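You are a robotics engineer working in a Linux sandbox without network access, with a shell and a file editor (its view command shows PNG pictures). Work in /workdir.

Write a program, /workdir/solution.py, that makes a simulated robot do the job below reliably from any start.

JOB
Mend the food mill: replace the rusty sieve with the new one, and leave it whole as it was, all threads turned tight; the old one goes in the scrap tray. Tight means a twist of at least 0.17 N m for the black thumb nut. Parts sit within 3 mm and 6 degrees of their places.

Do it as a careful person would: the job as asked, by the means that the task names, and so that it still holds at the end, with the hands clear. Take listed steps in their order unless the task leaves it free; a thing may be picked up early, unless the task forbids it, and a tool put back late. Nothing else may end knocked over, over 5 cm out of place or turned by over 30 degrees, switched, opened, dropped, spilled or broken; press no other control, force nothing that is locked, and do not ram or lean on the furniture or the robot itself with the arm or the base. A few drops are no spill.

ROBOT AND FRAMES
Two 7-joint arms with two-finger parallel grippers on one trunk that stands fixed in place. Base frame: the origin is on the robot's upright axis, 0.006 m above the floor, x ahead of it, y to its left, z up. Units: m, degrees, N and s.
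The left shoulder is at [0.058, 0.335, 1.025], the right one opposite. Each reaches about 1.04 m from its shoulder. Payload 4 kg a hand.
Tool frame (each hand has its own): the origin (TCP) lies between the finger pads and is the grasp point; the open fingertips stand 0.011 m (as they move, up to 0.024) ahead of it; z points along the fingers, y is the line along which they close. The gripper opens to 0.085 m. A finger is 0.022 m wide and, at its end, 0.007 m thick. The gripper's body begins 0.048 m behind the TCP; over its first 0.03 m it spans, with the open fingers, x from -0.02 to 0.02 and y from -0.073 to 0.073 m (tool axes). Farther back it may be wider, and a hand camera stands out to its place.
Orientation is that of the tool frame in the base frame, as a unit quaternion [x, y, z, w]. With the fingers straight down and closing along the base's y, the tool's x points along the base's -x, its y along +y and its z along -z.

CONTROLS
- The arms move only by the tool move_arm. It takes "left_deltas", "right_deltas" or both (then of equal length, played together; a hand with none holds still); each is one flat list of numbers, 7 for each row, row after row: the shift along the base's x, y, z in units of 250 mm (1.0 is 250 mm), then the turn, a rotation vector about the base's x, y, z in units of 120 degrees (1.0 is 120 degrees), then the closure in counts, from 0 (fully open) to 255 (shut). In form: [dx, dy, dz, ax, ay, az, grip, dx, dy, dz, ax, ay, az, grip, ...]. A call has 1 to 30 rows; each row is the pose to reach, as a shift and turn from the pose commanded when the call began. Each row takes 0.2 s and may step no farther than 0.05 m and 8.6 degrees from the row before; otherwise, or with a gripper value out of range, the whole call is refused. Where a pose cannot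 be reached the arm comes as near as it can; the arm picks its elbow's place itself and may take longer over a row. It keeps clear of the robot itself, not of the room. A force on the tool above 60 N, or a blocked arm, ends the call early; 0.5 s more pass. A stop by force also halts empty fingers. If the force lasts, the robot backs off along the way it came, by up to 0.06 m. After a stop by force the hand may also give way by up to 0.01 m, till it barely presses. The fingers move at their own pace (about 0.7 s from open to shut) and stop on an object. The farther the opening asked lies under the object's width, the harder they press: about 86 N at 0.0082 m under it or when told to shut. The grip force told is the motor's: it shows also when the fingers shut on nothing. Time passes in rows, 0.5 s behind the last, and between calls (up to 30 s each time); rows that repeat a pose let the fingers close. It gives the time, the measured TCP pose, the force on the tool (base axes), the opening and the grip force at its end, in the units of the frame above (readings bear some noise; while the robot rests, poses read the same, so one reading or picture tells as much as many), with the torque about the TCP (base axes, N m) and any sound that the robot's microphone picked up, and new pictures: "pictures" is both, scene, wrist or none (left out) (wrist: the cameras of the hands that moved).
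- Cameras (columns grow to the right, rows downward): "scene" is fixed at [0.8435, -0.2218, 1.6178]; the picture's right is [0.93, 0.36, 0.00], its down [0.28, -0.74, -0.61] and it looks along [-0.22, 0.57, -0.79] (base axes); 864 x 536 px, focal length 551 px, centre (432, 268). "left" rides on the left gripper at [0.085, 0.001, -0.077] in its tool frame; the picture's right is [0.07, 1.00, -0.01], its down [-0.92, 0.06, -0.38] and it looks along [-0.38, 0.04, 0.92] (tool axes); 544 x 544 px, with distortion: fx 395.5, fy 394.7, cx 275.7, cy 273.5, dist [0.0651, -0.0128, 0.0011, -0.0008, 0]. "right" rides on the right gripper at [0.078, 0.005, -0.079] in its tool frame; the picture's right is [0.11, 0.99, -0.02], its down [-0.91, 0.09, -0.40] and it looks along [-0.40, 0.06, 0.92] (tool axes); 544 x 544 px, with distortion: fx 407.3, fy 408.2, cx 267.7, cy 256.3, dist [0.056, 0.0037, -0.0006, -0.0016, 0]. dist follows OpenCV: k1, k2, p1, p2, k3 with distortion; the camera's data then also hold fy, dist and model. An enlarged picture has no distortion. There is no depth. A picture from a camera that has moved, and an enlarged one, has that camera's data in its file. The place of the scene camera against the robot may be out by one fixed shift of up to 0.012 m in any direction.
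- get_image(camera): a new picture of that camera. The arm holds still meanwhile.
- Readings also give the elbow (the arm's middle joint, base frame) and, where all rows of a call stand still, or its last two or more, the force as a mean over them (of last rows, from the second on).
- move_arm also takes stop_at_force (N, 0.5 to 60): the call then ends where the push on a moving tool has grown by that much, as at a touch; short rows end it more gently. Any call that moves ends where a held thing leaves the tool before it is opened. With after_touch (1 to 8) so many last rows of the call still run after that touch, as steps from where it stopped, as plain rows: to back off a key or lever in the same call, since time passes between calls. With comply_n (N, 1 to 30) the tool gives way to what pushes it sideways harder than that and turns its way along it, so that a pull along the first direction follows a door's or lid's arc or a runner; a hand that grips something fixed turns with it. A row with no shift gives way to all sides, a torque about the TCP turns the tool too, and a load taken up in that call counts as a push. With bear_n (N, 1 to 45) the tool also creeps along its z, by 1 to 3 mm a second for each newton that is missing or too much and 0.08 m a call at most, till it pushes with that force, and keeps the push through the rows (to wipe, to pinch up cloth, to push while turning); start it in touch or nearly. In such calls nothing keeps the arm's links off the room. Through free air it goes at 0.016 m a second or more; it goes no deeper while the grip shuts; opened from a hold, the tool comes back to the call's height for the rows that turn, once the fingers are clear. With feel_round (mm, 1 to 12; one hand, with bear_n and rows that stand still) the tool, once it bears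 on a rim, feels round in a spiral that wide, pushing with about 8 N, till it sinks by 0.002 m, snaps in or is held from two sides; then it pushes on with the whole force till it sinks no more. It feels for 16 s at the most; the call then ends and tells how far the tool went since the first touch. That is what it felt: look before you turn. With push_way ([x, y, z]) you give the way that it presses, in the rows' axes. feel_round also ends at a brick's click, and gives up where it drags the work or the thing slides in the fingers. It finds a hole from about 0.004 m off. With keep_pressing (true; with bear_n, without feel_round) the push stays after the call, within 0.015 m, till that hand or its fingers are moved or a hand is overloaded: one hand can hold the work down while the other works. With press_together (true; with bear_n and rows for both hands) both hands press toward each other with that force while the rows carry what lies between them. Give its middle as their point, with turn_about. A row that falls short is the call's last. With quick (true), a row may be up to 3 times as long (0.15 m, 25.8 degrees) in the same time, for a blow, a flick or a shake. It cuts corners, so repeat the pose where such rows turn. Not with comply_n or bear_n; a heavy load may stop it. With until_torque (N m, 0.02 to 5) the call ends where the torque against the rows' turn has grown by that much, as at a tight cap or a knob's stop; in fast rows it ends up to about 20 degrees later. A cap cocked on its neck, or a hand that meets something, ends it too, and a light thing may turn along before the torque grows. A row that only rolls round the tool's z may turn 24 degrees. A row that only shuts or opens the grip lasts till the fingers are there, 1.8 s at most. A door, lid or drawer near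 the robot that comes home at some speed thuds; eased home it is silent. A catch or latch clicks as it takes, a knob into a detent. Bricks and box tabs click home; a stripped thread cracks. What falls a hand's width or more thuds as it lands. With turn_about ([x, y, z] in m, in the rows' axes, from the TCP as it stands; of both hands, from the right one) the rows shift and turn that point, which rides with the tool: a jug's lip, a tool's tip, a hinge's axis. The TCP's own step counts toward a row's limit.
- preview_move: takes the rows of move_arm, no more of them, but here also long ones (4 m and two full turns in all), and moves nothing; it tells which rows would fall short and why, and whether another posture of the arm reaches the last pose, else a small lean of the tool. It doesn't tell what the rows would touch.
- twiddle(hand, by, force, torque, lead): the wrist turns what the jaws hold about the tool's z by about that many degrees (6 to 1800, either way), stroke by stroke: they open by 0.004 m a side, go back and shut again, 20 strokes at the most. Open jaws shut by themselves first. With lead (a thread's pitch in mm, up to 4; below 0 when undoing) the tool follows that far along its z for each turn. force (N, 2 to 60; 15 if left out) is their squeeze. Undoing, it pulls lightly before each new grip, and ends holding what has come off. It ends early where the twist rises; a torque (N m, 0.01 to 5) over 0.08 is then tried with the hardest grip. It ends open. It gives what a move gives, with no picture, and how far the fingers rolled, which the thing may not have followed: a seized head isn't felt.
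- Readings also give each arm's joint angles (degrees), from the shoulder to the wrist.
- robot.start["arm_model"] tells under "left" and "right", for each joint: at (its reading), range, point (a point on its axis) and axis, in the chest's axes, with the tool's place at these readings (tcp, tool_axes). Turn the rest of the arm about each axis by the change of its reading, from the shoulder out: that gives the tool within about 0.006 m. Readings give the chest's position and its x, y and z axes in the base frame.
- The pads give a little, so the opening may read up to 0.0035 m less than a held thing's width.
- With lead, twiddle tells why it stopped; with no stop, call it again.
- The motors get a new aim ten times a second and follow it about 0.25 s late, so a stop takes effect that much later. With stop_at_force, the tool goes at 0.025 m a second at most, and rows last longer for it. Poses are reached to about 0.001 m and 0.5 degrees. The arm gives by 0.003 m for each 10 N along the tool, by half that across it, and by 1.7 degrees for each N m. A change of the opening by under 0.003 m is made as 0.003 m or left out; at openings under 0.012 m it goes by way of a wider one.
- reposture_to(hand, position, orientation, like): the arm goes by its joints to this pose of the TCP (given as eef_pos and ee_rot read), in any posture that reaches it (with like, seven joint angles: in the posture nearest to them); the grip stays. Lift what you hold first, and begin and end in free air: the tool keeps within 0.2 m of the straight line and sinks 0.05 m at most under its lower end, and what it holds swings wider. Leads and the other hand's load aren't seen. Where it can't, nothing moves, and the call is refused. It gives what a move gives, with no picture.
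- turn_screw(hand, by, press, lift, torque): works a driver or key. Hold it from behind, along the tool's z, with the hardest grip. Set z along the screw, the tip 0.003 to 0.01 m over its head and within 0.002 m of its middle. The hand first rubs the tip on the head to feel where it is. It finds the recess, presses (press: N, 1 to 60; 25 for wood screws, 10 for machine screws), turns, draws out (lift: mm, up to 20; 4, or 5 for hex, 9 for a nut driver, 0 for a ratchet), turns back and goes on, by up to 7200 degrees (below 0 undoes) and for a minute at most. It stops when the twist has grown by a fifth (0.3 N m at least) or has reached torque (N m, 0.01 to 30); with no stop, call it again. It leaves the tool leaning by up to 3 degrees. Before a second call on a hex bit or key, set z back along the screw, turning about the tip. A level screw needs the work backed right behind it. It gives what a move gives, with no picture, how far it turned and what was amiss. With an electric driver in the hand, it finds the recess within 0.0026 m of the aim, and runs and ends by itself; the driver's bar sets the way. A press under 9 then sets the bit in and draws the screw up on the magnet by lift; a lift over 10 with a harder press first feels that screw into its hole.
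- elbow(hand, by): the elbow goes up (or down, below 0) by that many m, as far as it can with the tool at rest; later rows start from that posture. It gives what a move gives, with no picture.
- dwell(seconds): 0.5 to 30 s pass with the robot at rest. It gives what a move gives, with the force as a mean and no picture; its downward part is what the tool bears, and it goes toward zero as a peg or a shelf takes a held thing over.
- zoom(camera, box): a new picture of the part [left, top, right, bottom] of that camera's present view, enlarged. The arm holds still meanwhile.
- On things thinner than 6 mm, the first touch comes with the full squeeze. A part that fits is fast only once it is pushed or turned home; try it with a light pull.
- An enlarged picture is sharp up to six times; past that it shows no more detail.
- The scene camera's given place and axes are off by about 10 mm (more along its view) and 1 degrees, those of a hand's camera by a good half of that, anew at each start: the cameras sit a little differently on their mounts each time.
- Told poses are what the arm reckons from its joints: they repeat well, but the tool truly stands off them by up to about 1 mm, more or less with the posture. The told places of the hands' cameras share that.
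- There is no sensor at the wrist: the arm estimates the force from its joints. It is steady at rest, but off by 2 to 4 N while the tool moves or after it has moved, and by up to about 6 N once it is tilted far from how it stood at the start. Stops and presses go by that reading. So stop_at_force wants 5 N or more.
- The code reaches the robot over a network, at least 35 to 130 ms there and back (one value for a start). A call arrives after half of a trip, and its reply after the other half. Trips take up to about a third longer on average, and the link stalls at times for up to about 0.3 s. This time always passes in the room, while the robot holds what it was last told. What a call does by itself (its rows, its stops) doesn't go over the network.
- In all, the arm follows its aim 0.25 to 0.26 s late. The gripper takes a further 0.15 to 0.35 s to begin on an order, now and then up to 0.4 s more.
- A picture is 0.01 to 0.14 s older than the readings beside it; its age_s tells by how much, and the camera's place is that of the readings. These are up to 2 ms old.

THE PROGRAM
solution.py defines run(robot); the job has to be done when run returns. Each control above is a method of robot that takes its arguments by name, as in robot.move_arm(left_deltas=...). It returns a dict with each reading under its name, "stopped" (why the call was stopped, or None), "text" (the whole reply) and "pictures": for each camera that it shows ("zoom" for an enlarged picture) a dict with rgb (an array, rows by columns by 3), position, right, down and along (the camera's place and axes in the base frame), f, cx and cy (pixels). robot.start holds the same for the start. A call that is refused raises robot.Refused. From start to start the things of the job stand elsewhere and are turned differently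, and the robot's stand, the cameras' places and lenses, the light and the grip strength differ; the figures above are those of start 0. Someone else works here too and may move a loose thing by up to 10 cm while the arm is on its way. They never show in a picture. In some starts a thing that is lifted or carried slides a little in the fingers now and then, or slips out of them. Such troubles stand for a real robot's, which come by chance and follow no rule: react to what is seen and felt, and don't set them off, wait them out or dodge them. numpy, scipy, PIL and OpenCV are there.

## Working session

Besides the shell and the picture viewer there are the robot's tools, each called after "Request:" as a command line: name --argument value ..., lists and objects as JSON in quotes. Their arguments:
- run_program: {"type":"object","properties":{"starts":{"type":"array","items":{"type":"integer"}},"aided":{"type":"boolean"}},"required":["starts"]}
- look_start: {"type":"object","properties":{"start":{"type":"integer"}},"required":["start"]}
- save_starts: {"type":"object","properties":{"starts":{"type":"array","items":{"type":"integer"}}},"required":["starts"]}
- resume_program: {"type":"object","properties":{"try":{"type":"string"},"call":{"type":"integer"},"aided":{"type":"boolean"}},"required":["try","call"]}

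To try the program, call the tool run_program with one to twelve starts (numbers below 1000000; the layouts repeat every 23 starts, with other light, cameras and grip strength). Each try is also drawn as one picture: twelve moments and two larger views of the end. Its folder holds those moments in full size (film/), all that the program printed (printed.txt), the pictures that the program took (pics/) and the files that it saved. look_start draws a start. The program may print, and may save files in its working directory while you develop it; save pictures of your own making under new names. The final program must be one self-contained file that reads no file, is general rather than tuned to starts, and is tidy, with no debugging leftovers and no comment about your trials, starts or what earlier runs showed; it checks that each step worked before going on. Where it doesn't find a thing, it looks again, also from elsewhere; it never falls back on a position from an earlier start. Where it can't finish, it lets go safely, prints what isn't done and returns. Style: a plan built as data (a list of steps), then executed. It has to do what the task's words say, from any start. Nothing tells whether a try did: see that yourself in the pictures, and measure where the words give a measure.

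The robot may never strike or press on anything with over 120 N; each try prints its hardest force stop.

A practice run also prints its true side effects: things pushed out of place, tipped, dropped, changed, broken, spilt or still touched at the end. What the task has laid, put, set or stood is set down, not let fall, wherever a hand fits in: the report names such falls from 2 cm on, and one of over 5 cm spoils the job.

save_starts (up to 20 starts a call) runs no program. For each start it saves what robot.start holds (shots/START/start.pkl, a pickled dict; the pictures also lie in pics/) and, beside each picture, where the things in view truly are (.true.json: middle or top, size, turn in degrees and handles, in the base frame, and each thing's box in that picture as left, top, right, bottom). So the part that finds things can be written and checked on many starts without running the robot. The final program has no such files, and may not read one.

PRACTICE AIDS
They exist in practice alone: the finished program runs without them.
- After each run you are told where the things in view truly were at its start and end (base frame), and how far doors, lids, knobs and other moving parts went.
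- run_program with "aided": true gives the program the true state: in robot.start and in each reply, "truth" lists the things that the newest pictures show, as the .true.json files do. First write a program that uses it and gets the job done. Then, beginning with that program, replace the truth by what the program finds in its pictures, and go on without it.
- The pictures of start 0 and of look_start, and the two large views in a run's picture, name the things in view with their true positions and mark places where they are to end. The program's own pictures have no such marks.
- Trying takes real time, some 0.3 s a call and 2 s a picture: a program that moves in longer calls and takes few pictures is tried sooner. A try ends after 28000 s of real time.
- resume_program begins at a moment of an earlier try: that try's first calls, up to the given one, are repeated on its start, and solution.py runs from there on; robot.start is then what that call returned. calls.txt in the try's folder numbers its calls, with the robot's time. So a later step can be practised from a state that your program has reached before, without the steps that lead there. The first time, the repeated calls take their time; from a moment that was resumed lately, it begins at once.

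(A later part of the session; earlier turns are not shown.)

```bash
cd /workdir && cat src/f_arm.py src/g_bench.py
```

```text
# --------------------------------------------------------------------------------------- arm

UPPER_ARM, FOREARM, HAND, WIDEST = 0.4208, 0.3143, 0.3095, 0.085
FOLDED, REACH = 0.29, 0.723               # least and greatest distance from shoulder to wrist


def pointing(heading, lean):
    """The tool's axes with the camera toward the heading, and the fingers leaning that way."""
    return turn(UP * heading) @ turn(-EY * lean) @ np.diag([1.0, -1.0, -1.0])


def leans_near(lean):
    return sorted(range(-10, 65), key=lambda other: abs(other - lean))


def between(start, end, share):
    return start.moved((end.p - start.p) * share, turn_between(start.R, end.R) * share)


def at_level(pose, other):
    return Pose(at_height(pose.p, other.p[2]), pose.R)


def orbit(pose, point, angle, rise=0.0):
    """The pose turned about the upright through the point."""
    return upright(point + UP * rise, angle) * pose.moved(-point)


class Arm:
    """One arm with its gripper and camera.

    `aim` is the pose that it is meant to have; `told` is the same as the rounded rows gave it.
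    """

    def __init__(self, robot, side):
        self.robot, self.side, self.reply = robot, side, robot.start
        self.sign = 1 if side == "left" else -1
        self.shoulder = np.array([0.06, 0.33 * self.sign, 1.025])
        self.aim = self.told = self.pose
        self.asked, self.camera_error = self.opening, Pose()
        self.mount = self.pose.inverse() * told_camera(robot.start["pictures"][side])

    def reading(self, name):
        return np.array(self.reply[f"{self.side}_{name}"], float)

    @property
    def pose(self):
        return Pose(self.reading("eef_pos"), Rotation.from_quat(self.reading("ee_rot")).as_matrix())

    @property
    def opening(self):
        return float(self.reading("width"))

    @property
    def tangled(self):
        """Whether the upper arm or the wrist has rolled over, which leaves no room for turning."""
        return np.abs(self.reading("joint angles")[[2, 4]]).max() > 100

    def pinches(self, width):
        return abs(self.opening - width) < 0.002 and self.reading("grip_force") > 8

    @property
    def hull(self):
        """Points all over the hand, in the tool's frame."""
        return np.vstack([fingers(Pose(), self.opening).surface(), self.mount(ring(0.035, 0.02, 8)),
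                          *(ring(0.045, z, 10) for z in (-0.09, -0.13, -0.17, -0.21))])

    def outward(self, point):
        return bearing(point - self.shoulder)

    def spare_reach(self, tool):
        span = np.linalg.norm(tool.p - HAND * tool.axis - self.shoulder)
        return min(REACH - span, span - FOLDED)

    def settle(self):
        """Take the pose that the arm has come to as its aim."""
        self.aim = self.told = self.pose

    def send(self, poses, **options):
        """Go through the poses, one to a row. True if the arm was not stopped on the way."""
        count = float(np.clip(255 * (1 - self.asked / WIDEST), 0, 255))
        for first in range(0, len(poses), 30):
            rows = []
            for pose in poses[first:first + 30]:
                shift, vector = (pose.p - self.told.p).round(4), turn_between(self.told.R, pose.R).round(1)
                rows += [*(shift / 0.25).tolist(), *(vector / 120).tolist(), count]
            self.reply = self.robot.move_arm(**{f"{self.side}_deltas": rows}, **options)
            self.aim, self.told = pose, self.told.moved(shift, vector)
            if "out of reach" in self.reply["text"]:
                self.settle()
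                raise Trouble("a place is out of reach")
            if self.reply["stopped"]:
                self.settle()
                return False
        return True

    def grip(self, opening):
        if opening != self.asked:
            self.asked = opening
            self.send([self.aim])

    def move(self, *legs, pace=0.045):
        """Go through free air; each leg is a list of poses, eased into and out of."""
        poses = [self.aim]
        for leg in legs:
            way = [poses[-1], *leg]
            marks = np.cumsum([0] + [max(np.linalg.norm(b.p - a.p) / pace, 1e-6,
                                         np.linalg.norm(turn_between(a.R, b.R)) / 8.4)
                                     for a, b in zip(way, leg)])
            strides = np.r_[0.4, np.ones(max(0, int(np.ceil(marks[-1] - 0.8)))), 0.4]
            if marks[-1] > 0.002:
                for at in np.interp(strides.cumsum() / strides.sum(), marks / marks[-1], range(len(way))):
                    i = min(int(at), len(leg) - 1)
                    poses.append(between(way[i], way[i + 1], at - i))
        if not self.send(poses[1:]):
            raise Trouble(f"the arm was stopped: {self.reply['stopped']}")

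    def feel(self, goal, force=8):
        """Creep to the goal or to a touch. Returns how far above the goal the tool stays."""
        count = int(np.linalg.norm(goal.p - self.aim.p) / 0.003) + 1
        self.send([between(self.aim, goal, (i + 1) / count) for i in range(count)],
                  stop_at_force=force)
        return self.pose.p[2] - goal.p[2]

    def screw(self, point, angle, lead=0.0, pace=12, **options):
        """Turn about the upright through the point, rising by lead for each turn to the left."""
        pace = pace if self.aim.tilt > 179.5 else min(pace, 8)
        angles = np.linspace(0, angle, int(abs(angle) / pace) + 2)[1:]
        return self.send([orbit(self.aim, point, a, lead * a / 360) for a in angles], **options)

    def raise_elbow(self):
        """Bring the elbow back up if it has strayed to one side."""
        if abs(self.reading("joint angles")[2]) > 45:
            with contextlib.suppress(self.robot.Refused):
                self.reply = self.robot.elbow(hand=self.side, by=0.2)
                self.settle()

    def reposture(self, tool):
        """Take the pose with the elbow straight above the line from shoulder to wrist."""
        wrist = tool.p - HAND * tool.axis - self.shoulder
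        span, heading = min(np.linalg.norm(wrist), REACH), bearing(wrist)
        elbow = np.arccos((span ** 2 - UPPER_ARM ** 2 - FOREARM ** 2) / (2 * UPPER_ARM * FOREARM))
        lift = angle_between(wrist, UP) - np.degrees(np.arcsin(FOREARM * np.sin(elbow) / span))
        like = [-self.sign * heading, lift, 0, np.degrees(elbow), 0,
                tool.tilt - lift - np.degrees(elbow), -self.sign * wrap(tool.yaw - heading)]
        try:
            self.reply = self.robot.reposture_to(
                hand=self.side, position=tool.p.tolist(), like=np.array(like).tolist(),
                orientation=Rotation.from_matrix(tool.R).as_quat().tolist())
            self.settle()
        except self.robot.Refused:
            self.move([tool])

    def viewpoint(self, point, distance, lean=22, over=0):
        """A pose in reach that sees the point so many degrees over the picture's middle."""
        for lean in leans_near(lean - over):
            R = pointing(self.outward(point), lean)
            tool = Pose(point - R @ self.mount(turn(EX * over) @ UP * distance), R)
            if self.spare_reach(tool) > 0.01:
                break
        return tool

    def view(self):
        rows, columns = self.robot.start["pictures"][self.side]["rgb"].shape[:2]
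        reply = self.robot.zoom(camera=self.side, box=[0, 0, columns, rows])
        return View(reply["pictures"]["zoom"], self.camera_error, [fingers(self.pose, self.opening)])


# ------------------------------------------------------------------------ finding and handling

ROUGH_TABLE, ROUGH_SIZE = 0.72, 0.96      # only for aiming the first look
BACK_LEAN, EASY_LEAN, STEEPEST_IN_BOWL, STEEPEST = -25, 20, 28, 55
FIRM, HARDEST = 0.0055, WIDEST            # how far under a thing's width the jaws are sent


def lean_of(held):
    """The lean of the tool at which a thing with this pose in the tool's frame stands upright."""
    return np.degrees(np.arctan2(held.axis[0], -held.axis[2]))


def rise_over(points, standing, margin, floor=0.0):
    """How far the points have to rise to be above all that stands within margin of them."""
    tops = np.where(apart(points[:, None], standing) < margin, standing[:, 2], floor).max(1)
    return (tops - points[:, 2]).max()


class Bench:
    """What is known of the things on the table, and the ways to find and handle them."""

    def __init__(self, robot):
        self.robot = robot
        self.arms = [Arm(robot, side) for side in ("left", "right")]
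        self.arm = self.helper = self.table = None
        self.bowl, self.bridge, self.crank = (
            Thing("bowl", BOWL), Thing("bridge", BRIDGE), Thing("crank", CRANK))
        self.studs = [Thing("stud", STUD), Thing("stud", STUD)]
        self.nuts = [Thing("thumb nut", NUT), Thing("thumb nut", NUT)]
        self.old, self.new = Thing("rusty sieve", RUSTY_SIEVE), Thing("new sieve", SIEVE)
        self.tray = Thing("scrap tray", TRAY)
        self.helping_hand = Thing("helping hand", HELPING_HAND)
        self.works = [self.crank, self.bridge]
        self.mill = [self.bowl, *self.works, *self.studs, *self.nuts, self.old]
        self.things = [*self.mill, self.new, self.tray, self.helping_hand]
        self.load = {}      # thing in the hand: its pose in the tool's frame

    @property
    def held(self):
        return next(iter(self.load), None)

    # Looking

    def others(self, things):
        return [thing for thing in self.things if thing.pose and thing not in things]

    def standing(self, things):
        """Points all over the other things."""
        return np.vstack([thing.surface() for thing in self.others(things)])

    def note(self, things, seen):
        """Take over the poses seen; the rest of the mill goes with the bowl."""
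        if self.bowl in things:
            change = seen[things.index(self.bowl)].pose * self.bowl.pose.inverse()
            for part in self.mill:
                part.pose = change * part.pose
        for thing, sighting in zip(things, seen):
            thing.pose, thing.size, thing.share = sighting.pose, sighting.size, sighting.share

    def group_of(self, thing):
        """The things by which this one is found."""
        if thing in self.mill:
            return [part for part in (self.bowl, self.bridge, *self.studs) if part in self.mill]
        return self.works if thing in self.works else [thing]

    def guesses(self, thing):
        """The ways in which a thing, with those by which it is found, may stand now."""
        if thing is self.tray and not self.load:
            return [[thing.at(thing.pose, ROUGH_SIZE)]]
        if thing.astray and thing.kind.falls and thing not in self.mill:
            ground = upright(at_height(centre_of(thing), self.table.height))
            return [[thing.at(ground * Pose(rest.p * thing.size, rest.R))]
                    for rest in (Pose(), *thing.kind.falls)]
        return [self.group_of(thing)]

    def sight(self, view, thing, radius=0.015):
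        """Find the thing in the picture, within radius of where it was last."""
        group, best = self.group_of(thing), None
        behind = self.others(self.mill if thing in self.mill and radius > 0.05 else group)
        growth = 0.1 * (thing is self.tray and not self.load)
        if radius > 0.05 and group[0].kind is NUT:
            view.cover(behind)
            view.covered |= self.table.beyond(view)
        for fallen, guess in enumerate(self.guesses(thing)):
            twist = 8 if len(group) > 1 and radius < 0.05 else guess[0].period / 2
            own = [freedom(0.0003, twist=0.3 if part in self.mill else 5) * (part is self.bridge)
                   + freedom(rise=0.008, tilt=6) * (fallen and part.kind is not NUT)
                   for part in group]
            seen = locate(view, guess, radius, twist, growth, behind, own)
            if seen and (not best or credit(seen) > credit(best) + 0.04):
                best = seen
        if best and thing is self.new and self.old in self.mill:
            best = best if apart(best[0].pose.p, self.bowl.pose.p) > 0.06 else None
        if best:
            self.note(group, best)
        return bool(best)

    def overlook(self, point):
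        """A picture of the table round the point from high above."""
        if not self.load:
            self.arm.grip(WIDEST)
        self.travel(self.arm.viewpoint(at_height(point, self.table.height), 0.44, over=20 * bool(self.load)))
        view = self.look()
        if not self.load:
            self.table.update(view)
        return view

    def sweep(self):
        """Look down on each part of the table in turn, and give the pictures."""
        cells = self.table.cells
        left = apart(cells, self.arm.shoulder) < 1.0
        for _ in range(7):
            gain = ndimage.uniform_filter((left & self.table.bare) * 1.0, 60) * self.table.bare
            gain *= (apart(cells, self.arm.shoulder) < 0.9) * (0.6 - apart(cells, self.bowl.pose.p))
            if gain.max() < 0.015:
                return
            point = cells[np.unravel_index(gain.argmax(), gain.shape)]
            left &= apart(cells, point) > 0.22
            yield self.overlook(point), point

    def seek(self, thing):
        """Find a thing that is not where it was: from above that place, then from elsewhere."""
        if thing.pose and self.sight(self.overlook(self.group_of(thing)[0].pose.p), thing, 0.16):
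            return
        for view, point in self.sweep():
            if self.sight_anew(view, thing, point):
                return
        raise Trouble(f"the {thing.name} is not to be seen")

    def sight_anew(self, view, thing, point):
        group = self.group_of(thing)
        before = [part.at(part.pose) for part in group]
        self.note(group, [part.at(upright(point - UP * group[0].kind.foot * part.size))
                          for part in group])
        if self.sight(view, thing, 0.3):
            return True
        self.note(group, before)
        return False

    def inspect(self, thing, hover):
        """Go to the pose that hover() gives and find the thing from there. Returns the picture."""
        for _ in range(3):
            if thing.astray:
                opening = self.arm.asked
                self.seek(thing)
                self.arm.grip(opening)
            self.travel(hover())
            if self.arm.tangled and not self.load:
                self.untangle()
                self.travel(hover())
            view = self.look()
            thing.astray = not self.sight(view, thing)
            if not thing.astray:
                return view
        raise Trouble(f"the {thing.name} does not show clearly from near")

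    def look(self):
        """A picture, from which the pose of what is held is taken anew."""
        view, tool = self.arm.view(), self.arm.pose
        if self.load:
            held = [thing.at(tool * pose) for thing, pose in self.load.items()]
            own = [freedom(0.0002, 0.0005, 0.3, 3) * (thing is self.bridge) for thing in self.load]
            twist = 2 * (held[0].kind.period > 0)
            seen = refine([view], held, freedom(0.0007, 0.0002, 0.5, twist), own, spans=(6, 3, 2))
            if credit(seen) < 0.7:
                slid, = search(view, held, 0.012, 25, axis=tool.R[:, 1])
                slid = refine([view], slid, freedom(0.002, 0.002, 3, 2 * twist), own)
                seen = slid if credit(slid) > credit(seen) + 0.1 else seen
            self.note(list(self.load), seen)
            self.load = {thing: tool.inverse() * thing.pose for thing in self.load}
            view.cover(self.load)
        return view

    # Moving

    def travel(self, goal):
        """Go to the pose over whatever stands between, no higher than is needed."""
        self.arm.raise_elbow()
        arm, start = self.arm, self.arm.aim
        carried = np.vstack([arm.hull, *(thing.at(pose).surface() for thing, pose in self.load.items())])
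        swerve = (wrap(goal.yaw - arm.outward(goal.p)) - wrap(start.yaw - arm.outward(start.p))
                  + wrap(arm.outward(goal.p) - arm.outward(start.p)))
        way = [between(start, goal.moved(vector=-UP * swerve), share).moved(vector=UP * swerve * share)
               for share in np.linspace(0, 1, 21)]
        standing, level = self.standing(self.load), -np.inf
        if apart(start.p, goal.p) > 0.01 or abs(swerve) > 20:
            level = max(pose.p[2] + rise_over(pose(carried), standing, 0.025, self.table.height)
                        for pose in way) + 0.012
        for pose in way:
            pose.p[2] = max(pose.p[2], level)
        arm.move([way[0]], way[1:], [goal], pace=0.025 if self.load else 0.045)
        self.check_load()

    def untangle(self):
        """Roll the arm's joints back, high over the table where the wrist is nearly straight."""
        heading = self.arm.outward(self.bowl.pose.p)
        aloft = Pose(self.arm.shoulder + 0.62 * toward(heading), pointing(heading, 45))
        self.travel(aloft)
        self.arm.reposture(aloft)

    def check_load(self):
        for thing, pose in self.load.items():
            thing.pose = self.arm.pose * pose
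        if self.load and not self.pinches(self.held):
            name = self.held.name
            self.lose_load()
            raise Trouble(f"the {name} has slipped out of the fingers")

    def lose_load(self):
        """Take what was held to lie somewhere under the hand."""
        for thing, pose in self.load.items():
            place = at_height(self.arm.pose(pose.p), self.table.height - thing.kind.foot * thing.size)
            thing.pose, thing.astray = upright(place, (self.arm.pose * pose).yaw), True
        self.load = {}

    def pinches(self, thing):
        return self.arm.pinches(thing.kind.width * thing.size)

    def grasp(self, thing, lean, swerve=0.0, rise=0.0):
        """The tool's pose for holding a thing; a nut is taken by two of its flats."""
        heading, point = self.arm.outward(thing.pose.p) + swerve, thing.middle
        if thing.kind is NUT:
            lying = abs(thing.pose.axis[2]) < 0.5
            heading += (wrap(bearing(thing.pose.axis) - heading, 180) if lying
                        else wrap(thing.pose.yaw - heading, NUT.period))
            point = thing.outward(UP * 0.01) - UP * thing.size * (0.009 if lying else 0.0065)
        R = pointing(heading, lean)
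        height = 0.008 * np.cos(np.radians(lean)) + 0.011 * np.sin(np.radians(abs(lean))) + rise
        return Pose(point + UP * height - R[:, 2] * (fingertip(thing.kind.width) - 0.008), R)

    def lean_for(self, thing, wanted=EASY_LEAN):
        """The nearest lean with which the hand gets to the thing and a little above it."""
        for lean in leans_near(wanted):
            if self.arm.spare_reach(self.grasp(thing, lean, rise=0.03)) > 0:
                return lean
        raise Trouble(f"the {thing.name} is out of reach")

    def best_grasp(self, things, lean):
        """A grasp in reach and clear of all else, with this lean against the thing or near it."""
        thing, hull, standing = things[0], self.arm.hull, self.standing(things)
        usual = self.grasp(thing, self.lean_for(thing, lean))
        if apart(thing.pose.p, self.bowl.pose.p) < 0.03:
            return usual

        def awkwardness(tool):
            swerve = wrap(tool.yaw - self.arm.outward(tool.p))
            return (abs(lean_of(tool.inverse() * thing.pose) - lean) + abs(swerve) / 8
                    + 100 * (abs(swerve) > 150))

        tools = [self.grasp(thing, other, swerve) for swerve in range(-144, 145, 36)
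                 for other in range(BACK_LEAN, 1 + (STEEPEST if abs(swerve) < 45 else 25), 5)]
        for tool in sorted([usual, *tools], key=awkwardness):
            if (self.arm.spare_reach(tool.moved(UP * 0.03)) > 0
                    and rise_over(tool(hull), standing, 0.012) < -0.003):
                return tool
        return usual

    def open_round(self, thing):
        self.arm.grip(thing.kind.width * thing.size + 0.011)

    def squeeze(self, thing, by=FIRM):
        self.arm.grip(thing.kind.width * thing.size - by)
        if not self.pinches(thing):
            raise Trouble(f"the fingers have missed the {thing.name}")

    def reach_round(self, thing, tool):
        """Bring the open fingers straight down to both sides of the thing."""
        self.arm.move([tool.moved(UP * 0.024)])
        if self.arm.feel(tool) > 0.003:
            raise Trouble(f"something is in the way at the {thing.name}")

    def take(self, things, tool, squeeze=FIRM):
        self.reach_round(things[0], tool)
        self.squeeze(things[0], squeeze)
        self.hold(things)

    def hold(self, things):
        self.load = {thing: self.arm.pose.inverse() * thing.pose for thing in things}
        self.mill = [part for part in self.mill if part not in things]

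    def lift(self, by):
        self.arm.move([self.arm.aim.moved(UP * by)], pace=0.012)
        self.check_load()

    def holding_at(self, place, swerve=0.0):
        """The tool's pose that stands what it holds upright at the place."""
        held = self.load[self.held]
        R = pointing(self.arm.outward(place) + swerve, 0)
        R = swing(R @ held.axis, UP) @ R
        return Pose(place - R @ held.p, R)

    def lower(self, tool, slow=0.008):
        """Bring what is held down to rest, the last part of the way by feel."""
        self.arm.move([at_level(tool, self.arm.aim)], [tool.moved(UP * slow)], pace=0.02)
        short = self.arm.feel(tool)
        self.check_load()
        return short < 0.003

    def let_go(self):
        thing, self.load = self.held, {}
        self.open_round(thing)
        self.lift(0.03)

    def free_spot(self, tool_at):
        """The roomiest place for what is held; tool_at(place) is the pose that puts it there."""
        arm, table, standing = self.arm, self.table, self.standing(self.load)
        spots = table.cells[::2, ::2][table.bare[::2, ::2]]
        spots = np.array([spot for spot in spots[apart(spots, self.bowl.pose.p) < 0.5]
                          if arm.spare_reach(tool_at(spot + UP * 0.12)) > 0
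                          and apart(spot, arm.shoulder) < self.held.kind.farthest]).reshape(-1, 3)
        outward = unit((spots - arm.shoulder) * (1, 1, 0))
        tall = cKDTree(standing[standing[:, 2] > table.height + 0.04, :2])
        steep = lean_of(self.load[self.held]) > STEEPEST_IN_BOWL + 5
        room = [tall.query((spots - 0.13 * outward)[:, :2])[0] - 0.08] if steep else []
        for offset, radius in self.held.kind.room:
            centres = spots + offset * np.cross(UP, outward)
            room += [table.margin(centres) - radius,
                     cKDTree(standing[:, :2]).query(centres[:, :2])[0] - radius - 0.02]
        room = np.min(room, axis=0)
        if not np.any(room > -0.02):
            raise Trouble("there is no room on the table")
        return spots[(np.minimum(room, 0.03) - 0.1 * apart(spots, arm.aim.p) - (room < -0.02)).argmax()]

    def park(self):
        """Stand what is held on a bare part of the table, as nearly upright as the hand can."""
        thing, lean = self.held, lean_of(self.load[self.held])
        askew = not BACK_LEAN <= lean <= STEEPEST and thing.kind is NUT

        def tool_at(spot):
            if askew:
                return self.grasp(thing.at(upright(spot)), np.clip(lean, BACK_LEAN, STEEPEST))
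            return self.holding_at(spot - UP * thing.kind.foot * thing.size)

        spot = self.free_spot(tool_at)
        self.travel(tool_at(spot + UP * 0.018))
        self.look()
        if not self.lower(tool_at(spot)):
            raise Trouble(f"the {thing.name} does not come down to the table")
        self.let_go()
        thing.astray = askew

    def find_near(self, things, lean):
        """Find things from just above them, with the fingers ready."""
        thing = things[0]
        rise = UP * (0.03 if thing.kind is NUT else 0.06)
        self.open_round(thing)
        view = self.inspect(thing, lambda: self.best_grasp(things, lean).moved(rise))
        if thing in self.mill:
            seen = locate(view, [thing], 0.004, thing.period / 2, behind=self.others([thing]))
            if not seen:
                raise Trouble(f"the {thing.name} is not in its place in the mill")
            self.note([thing], seen)

    def fetch(self, things, lean, steepest, squeeze=HARDEST):
        """Get things into the hand; held at too great a lean, they are put by and taken anew."""
        thing = things[0]
        for _ in range(5):
            if not self.load:
                self.find_near(things, lean)
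                tool = self.best_grasp(things, lean)
                if np.linalg.norm(turn_between(self.arm.aim.R, tool.R)) > 20:
                    self.travel(tool.moved(UP * 0.03))
                self.take(things, tool, squeeze)
            if -10 <= lean_of(self.load[thing]) <= steepest:
                return
            self.park()
        raise Trouble(f"the {thing.name} cannot be taken upright")
```

```bash
cd /workdir && cat src/a_geom.py src/b_models.py
```

```text
"""Mend the food mill: swap its rusty sieve for the new one and screw it together again.

The crank is a tight push fit on the paddle's shaft and holds the bridge captive, so these
three are lifted out and put back as one unit, called the works below. Things are found by
fitting the edges of simple models to the pictures of the hand's camera.
"""
import contextlib
import dataclasses
import functools
import itertools

import cv2
import numpy as np
from scipy import ndimage
from scipy.optimize import least_squares
from scipy.spatial import ConvexHull, cKDTree
from scipy.spatial.transform import Rotation

EX, EY, UP = np.eye(3)


class Trouble(Exception):
    """A step did not work out."""


# ---------------------------------------------------------------------------------- geometry

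def unit(v):
    return v / np.maximum(np.linalg.norm(v, axis=-1, keepdims=True), 1e-12)


def wrap(angle, period=360.0):
    return (angle + period / 2) % period - period / 2


def bearing(v):
    return np.degrees(np.arctan2(v[1], v[0]))


def toward(angle):
    return np.array([np.cos(np.radians(angle)), np.sin(np.radians(angle)), 0.0])


def at_height(point, z):
    return np.array([point[0], point[1], z])


def apart(a, b):
    """Distance as seen from above."""
    return np.linalg.norm(np.asarray(a)[..., :2] - np.asarray(b)[..., :2], axis=-1)


def turn(vector):
    return Rotation.from_rotvec(vector, degrees=True).as_matrix()


def turn_between(start, end):
    return Rotation.from_matrix(end @ start.T).as_rotvec(degrees=True)


def angle_between(a, b):
    return np.degrees(np.arccos(np.clip(unit(a) @ unit(b), -1, 1)))


def swing(a, b):
    """The least turn that takes direction a to direction b."""
    return turn(unit(np.cross(a, b)) * angle_between(a, b))


class Pose:
    """A place p and axes R (as columns); calling it maps local points outward."""

    def __init__(self, p=(0, 0, 0), R=np.eye(3)):
        self.p, self.R = np.array(p, float), np.array(R, float)

    def __call__(self, points):
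        return np.asarray(points) @ self.R.T + self.p

    def __mul__(self, other):
        return Pose(self(other.p), self.R @ other.R)

    def inverse(self):
        return Pose(-self.R.T @ self.p, self.R.T)

    def moved(self, shift=(0, 0, 0), vector=None):
        return Pose(self.p + shift, self.R if vector is None else turn(vector) @ self.R)

    @property
    def axis(self):
        return self.R[:, 2]

    @property
    def yaw(self):
        return bearing(self.R[:, 0])

    @property
    def tilt(self):
        return angle_between(self.axis, UP)


def upright(point, yaw=0.0):
    return Pose(point, turn(UP * yaw))


# ------------------------------------------------------------------------------------ shapes

def ring(radius, z, sides=36, x=0.0, y=0.0):
    a = np.arange(sides) * 2 * np.pi / sides
    return np.c_[x + radius * np.cos(a), y + radius * np.sin(a), np.full(sides, z)]


class Shape:
    """Points along the edges of a body, with the normals of the two faces that meet there."""

    def __init__(self, edges, spacing, planes=None, corners=None):
        rows = []
        for a, b, one, other, sharp in edges:
            count = max(1, round(np.linalg.norm(b - a) / spacing))
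            for t in (np.arange(count) + 0.5) / count:
                rows.append(np.r_[a + t * (b - a), unit(b - a), one, other, sharp])
        rows = np.array(rows).reshape(-1, 13)
        self.points, self.tangents, self.one, self.other = np.split(rows[:, :12], 4, axis=1)
        self.sharp = rows[:, 12] > 0
        self.planes, self.corners = planes, corners

    def surface(self):
        points = np.vstack(np.linspace(self.corners, self.corners.mean(0), 10))
        return points[np.unique(np.round(points / 0.01), axis=0, return_index=True)[1]]

    def facing(self, eye):
        """Which points lie on the outline or on a crease turned to the eye."""
        ray = eye - self.points
        one, other = (ray * self.one).sum(1) > 0, (ray * self.other).sum(1) > 0
        return (one ^ other) | (one & self.sharp)

    def hides(self, points, eye):
        if self.planes is None:
            return np.zeros(len(points), bool)
        normals, offsets = self.planes[:, :3], self.planes[:, 3] + 0.0001
        here, there = points @ normals.T + offsets, eye @ normals.T + offsets
        crossing = here / np.where(here == there, 1e-12, here - there)
        enter = np.where(here > there, crossing, 0).max(1)
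        leave = np.where(here < there, crossing, 1).min(1)
        return np.maximum(enter, 0) < leave


def solid(points, spacing=0.002, drawn=True):
    """The convex body round these points; one that is not drawn only hides others."""
    hull = ConvexHull(points)
    edges = []
    for i, neighbours in enumerate(hull.neighbors if drawn else []):
        for k, j in enumerate(neighbours):
            one, other = hull.equations[i, :3], hull.equations[j, :3]
            if i < j and one @ other < 0.99999:
                a, b = hull.points[np.delete(hull.simplices[i], k)]
                edges.append((a, b, one, other, one @ other < 0.93))
    planes = np.unique(hull.equations.round(6) + 0.0, axis=0)
    return Shape(edges, spacing, planes, hull.points[hull.vertices])


def lathe(profile, sides=36, x=0.0, y=0.0, **options):
    return solid(np.vstack([ring(r, z, sides, x, y) for r, z in profile]), **options)


def block(xs, ys, zs, **options):
    return solid(np.array(list(itertools.product(xs, ys, zs))), **options)


def loops(*polygons, spacing=0.004):
    """Closed lines that show from every side."""
    return Shape([(a, b, UP, -UP, True) for points in polygons
                  for a, b in zip(points, np.roll(points, -1, axis=0))], spacing,
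                 corners=np.vstack(polygons))


class Funnel(Shape):
    """The wall of a bowl, which hides what is behind it."""

    def __init__(self, bottom, top):
        super().__init__([], 1, corners=np.vstack([ring(*bottom), ring(*top)]))
        self.bottom, self.top = bottom, top

    def hides(self, points, eye):
        inside = []
        for z in (np.maximum(points[:, 2], self.bottom[1]), self.top[1]):
            along = (z - points[:, 2]) / (eye[2] - points[:, 2])
            where = points + along[:, None] * (eye - points)
            wall = np.interp(z, (self.bottom[1], self.top[1]), (self.bottom[0], self.top[0]))
            inside.append(np.hypot(where[:, 0], where[:, 1]) < wall)
        return (inside[0] != inside[1]) & (points[:, 2] < self.top[1] - 0.001)


class Body:
    """Shapes at a pose, enlarged by a factor."""

    def __init__(self, shapes, pose, size=1.0):
        self.shapes, self.pose, self.size = shapes, pose, size

    def outward(self, points):
        return self.pose(np.asarray(points) * self.size)

    def inward(self, points):
        return (points - self.pose.p) @ self.pose.R / self.size

    def hides(self, points, eye):
        points, eye = self.inward(points), self.inward(eye)
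        return np.any([shape.hides(points, eye) for shape in self.shapes], axis=0)

    def surface(self):
        """Points all over the body, about a centimetre apart."""
        return self.outward(np.vstack([shape.surface for shape in self.shapes]))

    def edges(self, eye, others):
        """Local points and tangents of the edges that show from the eye."""
        facing = [(s, s.facing(self.inward(eye))) for s in self.shapes]
        points = np.vstack([s.points[keep] for s, keep in facing])
        tangents = np.vstack([s.tangents[keep] for s, keep in facing])
        hidden = np.any([other.hides(self.outward(points), eye) for other in others], axis=0)
        return points[~hidden], tangents[~hidden]


# ------------------------------------------------------------------------------------ models

def line(a, b, count=12):
    return np.linspace(a, b, count)


def rounded_square(half, radius, z):
    angles = [quarter + a for quarter in range(0, 360, 90) for a in (0, 30, 60, 90)]
    return np.array([toward(i // 4 * 90 + 45) * (half - radius) * 2 ** 0.5 + toward(a) * radius
                     + UP * z for i, a in enumerate(angles)])


@dataclasses.dataclass(eq=False)
class Kind:
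    """What a sort of thing looks like and where it is held, at a size of one."""
    shapes: list
    period: float            # the turn after which it looks the same; 0 if it is round
    marks: dict              # colour: points that show it
    foot: float = 0.0        # height of its underside over its origin
    grip: float = 0.0        # height to which the fingertips come down
    width: float = 0.0       # between the pads
    sure: float = 0.5        # the share of its edges that proves it in a wide search
    room: tuple = ((0.0, 0.07),)     # discs (offset to the left, radius) that it needs when put by
    farthest: float = 0.76           # from the shoulder, when put by
    falls: tuple = ()                # poses other than upright in which it may come to lie


# The bowl, bridge and crank share an origin: on the table under the axis of the whole mill.
RIM, SIEVE_SEAT, NUT_SEAT, STUD_OUT, STUD_TOP = 0.08, 0.02, 0.0905, 0.105, 0.101
PITCH, THREAD = 0.001, 0.0065            # the thread may be a third longer or shorter
HANDLE, HANDLE_WIDTH = np.array([-0.18, 0, 0.086]), 0.024

BOWL = Kind(
    [loops(ring(0.088, RIM, 96), ring(0.094, RIM, 96)), Funnel((0.055, 0.02), (0.088, RIM)),
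     *(block((-0.0126, 0.0126), (side * 0.093, side * 0.1184), (0.077, RIM)) for side in (1, -1)),
     block((-0.21, -0.119), (-0.012, 0.012), (0.072, 0.098), drawn=False),
     block((-0.12, -0.096), (-0.01, 0.01), (0.074, 0.08), drawn=False),
     *(lathe([(0.008, 0), (0.008, 0.04)], 8, *toward(a)[:2] * 0.1, drawn=False)
       for a in (60, 180, 300))],
    360, {"red": line((-0.2, 0, 0.087), (-0.128, 0, 0.083))})
STUD = Kind([lathe([(0.003, RIM), (0.003, 0.1), (0.0022, STUD_TOP)], 20, spacing=0.001)], 0, {})
BRIDGE = Kind(
    [block((-0.0108, 0.0108), (-0.1192, 0.1192), (RIM, 0.09), spacing=0.003),
     loops(*(ring(0.0045, 0.09, 24, y=side * STUD_OUT) for side in (1, -1)))],
    180, {"blue": np.vstack([line((0, side * 0.03, 0.088), (0, side * 0.088, 0.088), 8)
                             for side in (1, -1)])}, foot=0.022, grip=0.077, width=0.0216)
CRANK = Kind(
    [lathe([(0.012, 0.092), (0.012, 0.112), (0.01, 0.114)]),
     lathe([(0.006, 0.095), (0.0115, 0.103), (0.0115, 0.1275), (0.006, 0.1336)], x=0.06),
     block((0, 0.066), (-0.0066, 0.0066), (0.092, 0.095)),
     lathe([(0.048, 0.023), (0.048, 0.045)], 16, drawn=False),
     lathe([(0.014, 0.023), (0.014, 0.055), (0.009, 0.079)], 12, drawn=False)],
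    360, {"red": line((0.06, 0, 0.11), (0.06, 0, 0.13), 4)}, foot=0.022, grip=0.0955, width=0.024,
    room=((-0.11, 0.035), (0.0, 0.085), (0.11, 0.035)))
NUT = Kind(
    [lathe([(0.013, 0), (0.013, 0.018), (0.011, 0.02)], 10, spacing=0.0015),
     loops(ring(0.0041, 0, 32))],
    36, {"any": np.array([UP * 0.01])}, grip=0.0035, width=0.0255, farthest=0.69, sure=0.45,
    falls=(Pose(UP * 0.02, turn(EX * 180)),
           *(Pose((-0.01, 0, 0.013), turn(EY * 90) @ turn(UP * roll)) for roll in (0, 12, 24))))
SIEVE = Kind(
    [lathe([(0.0522, 0), (0.0522, 0.002)], 72, spacing=0.004),
     lathe([(0.006, 0.002), (0.006, 0.022), (0.0042, 0.0235)], 24)],
    0, {"dotted": np.vstack([ring(0.025, 0.002, 8), ring(0.045, 0.002, 18)]),
        "bare": ring(0.06, 0, 18)},
    grip=0.006, width=0.012, sure=0.62,
    falls=(Pose(UP * SIEVE_SEAT), Pose(UP * 0.016, turn(EX * 16))))
RUSTY_SIEVE = dataclasses.replace(SIEVE, marks={"rust": SIEVE.marks["dotted"]})
TRAY = Kind(
    [loops(rounded_square(0.0775, 0.012, 0.022))],
    90, {"green": np.vstack([ring(0.03, 0.004, 6), ring(0.06, 0.004, 12)]),
         "bare": rounded_square(0.1, 0.05, 0.022)}, sure=0.62)
TRAY_FLOOR = 0.004
HELPING_HAND = Kind(
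    [*(lathe([(radius, z), (radius, z + 0.03)], 12, drawn=False)
       for z, radius in zip(np.arange(-0.01, -0.3, -0.03), [0.03, 0.05] + [0.07] * 8)),
     lathe([(0.045, -0.11), (0.045, -0.06)], 12, x=0.085, drawn=False)], 360, {})


class Thing(Body):
    """A part of the job; its pose is None till it has been seen."""

    def __init__(self, name, kind, pose=None, size=1.0):
        super().__init__(kind.shapes, pose, size)
        self.name, self.kind = name, kind
        self.visible = self.share = 0.0
        self.astray = False      # it has fallen, or is not where it was left

    def at(self, pose, size=None):
        return Thing(self.name, self.kind, pose, size or self.size)

    @property
    def middle(self):
        return self.outward(UP * self.kind.grip)

    @property
    def period(self):
        """The turn about the upright after which it looks the same."""
        return self.kind.period if abs(self.pose.axis[2]) > 0.99 else 360


def fingertip(opening):
    """How far the fingertips stand ahead of the TCP."""
    return np.interp(opening, (0, 0.025, 0.05, 0.07, 0.085), (0.0242, 0.0237, 0.021, 0.016, 0.011))


def fingers(tool, opening):
    """Both fingers with their links, a little stouter than they are."""
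    tip, shapes = fingertip(opening), []
    for side in (1, -1):
        for levels in ([(0.0125, 0.009, 0.001), (0.0125, 0.015, -0.011), (0.0125, 0.017, -0.04)],
                       [(0.015, 0.017, -0.038), (0.02, 0.035, -0.048), (0.02, 0.04, -0.075)]):
            shapes.append(solid(np.array([
                (x, side * (opening / 2 + y), tip + z) for half, thick, z in levels
                for x in (-half, half) for y in (-0.0005, thick)]), drawn=False))
    return Body(shapes, tool)
```

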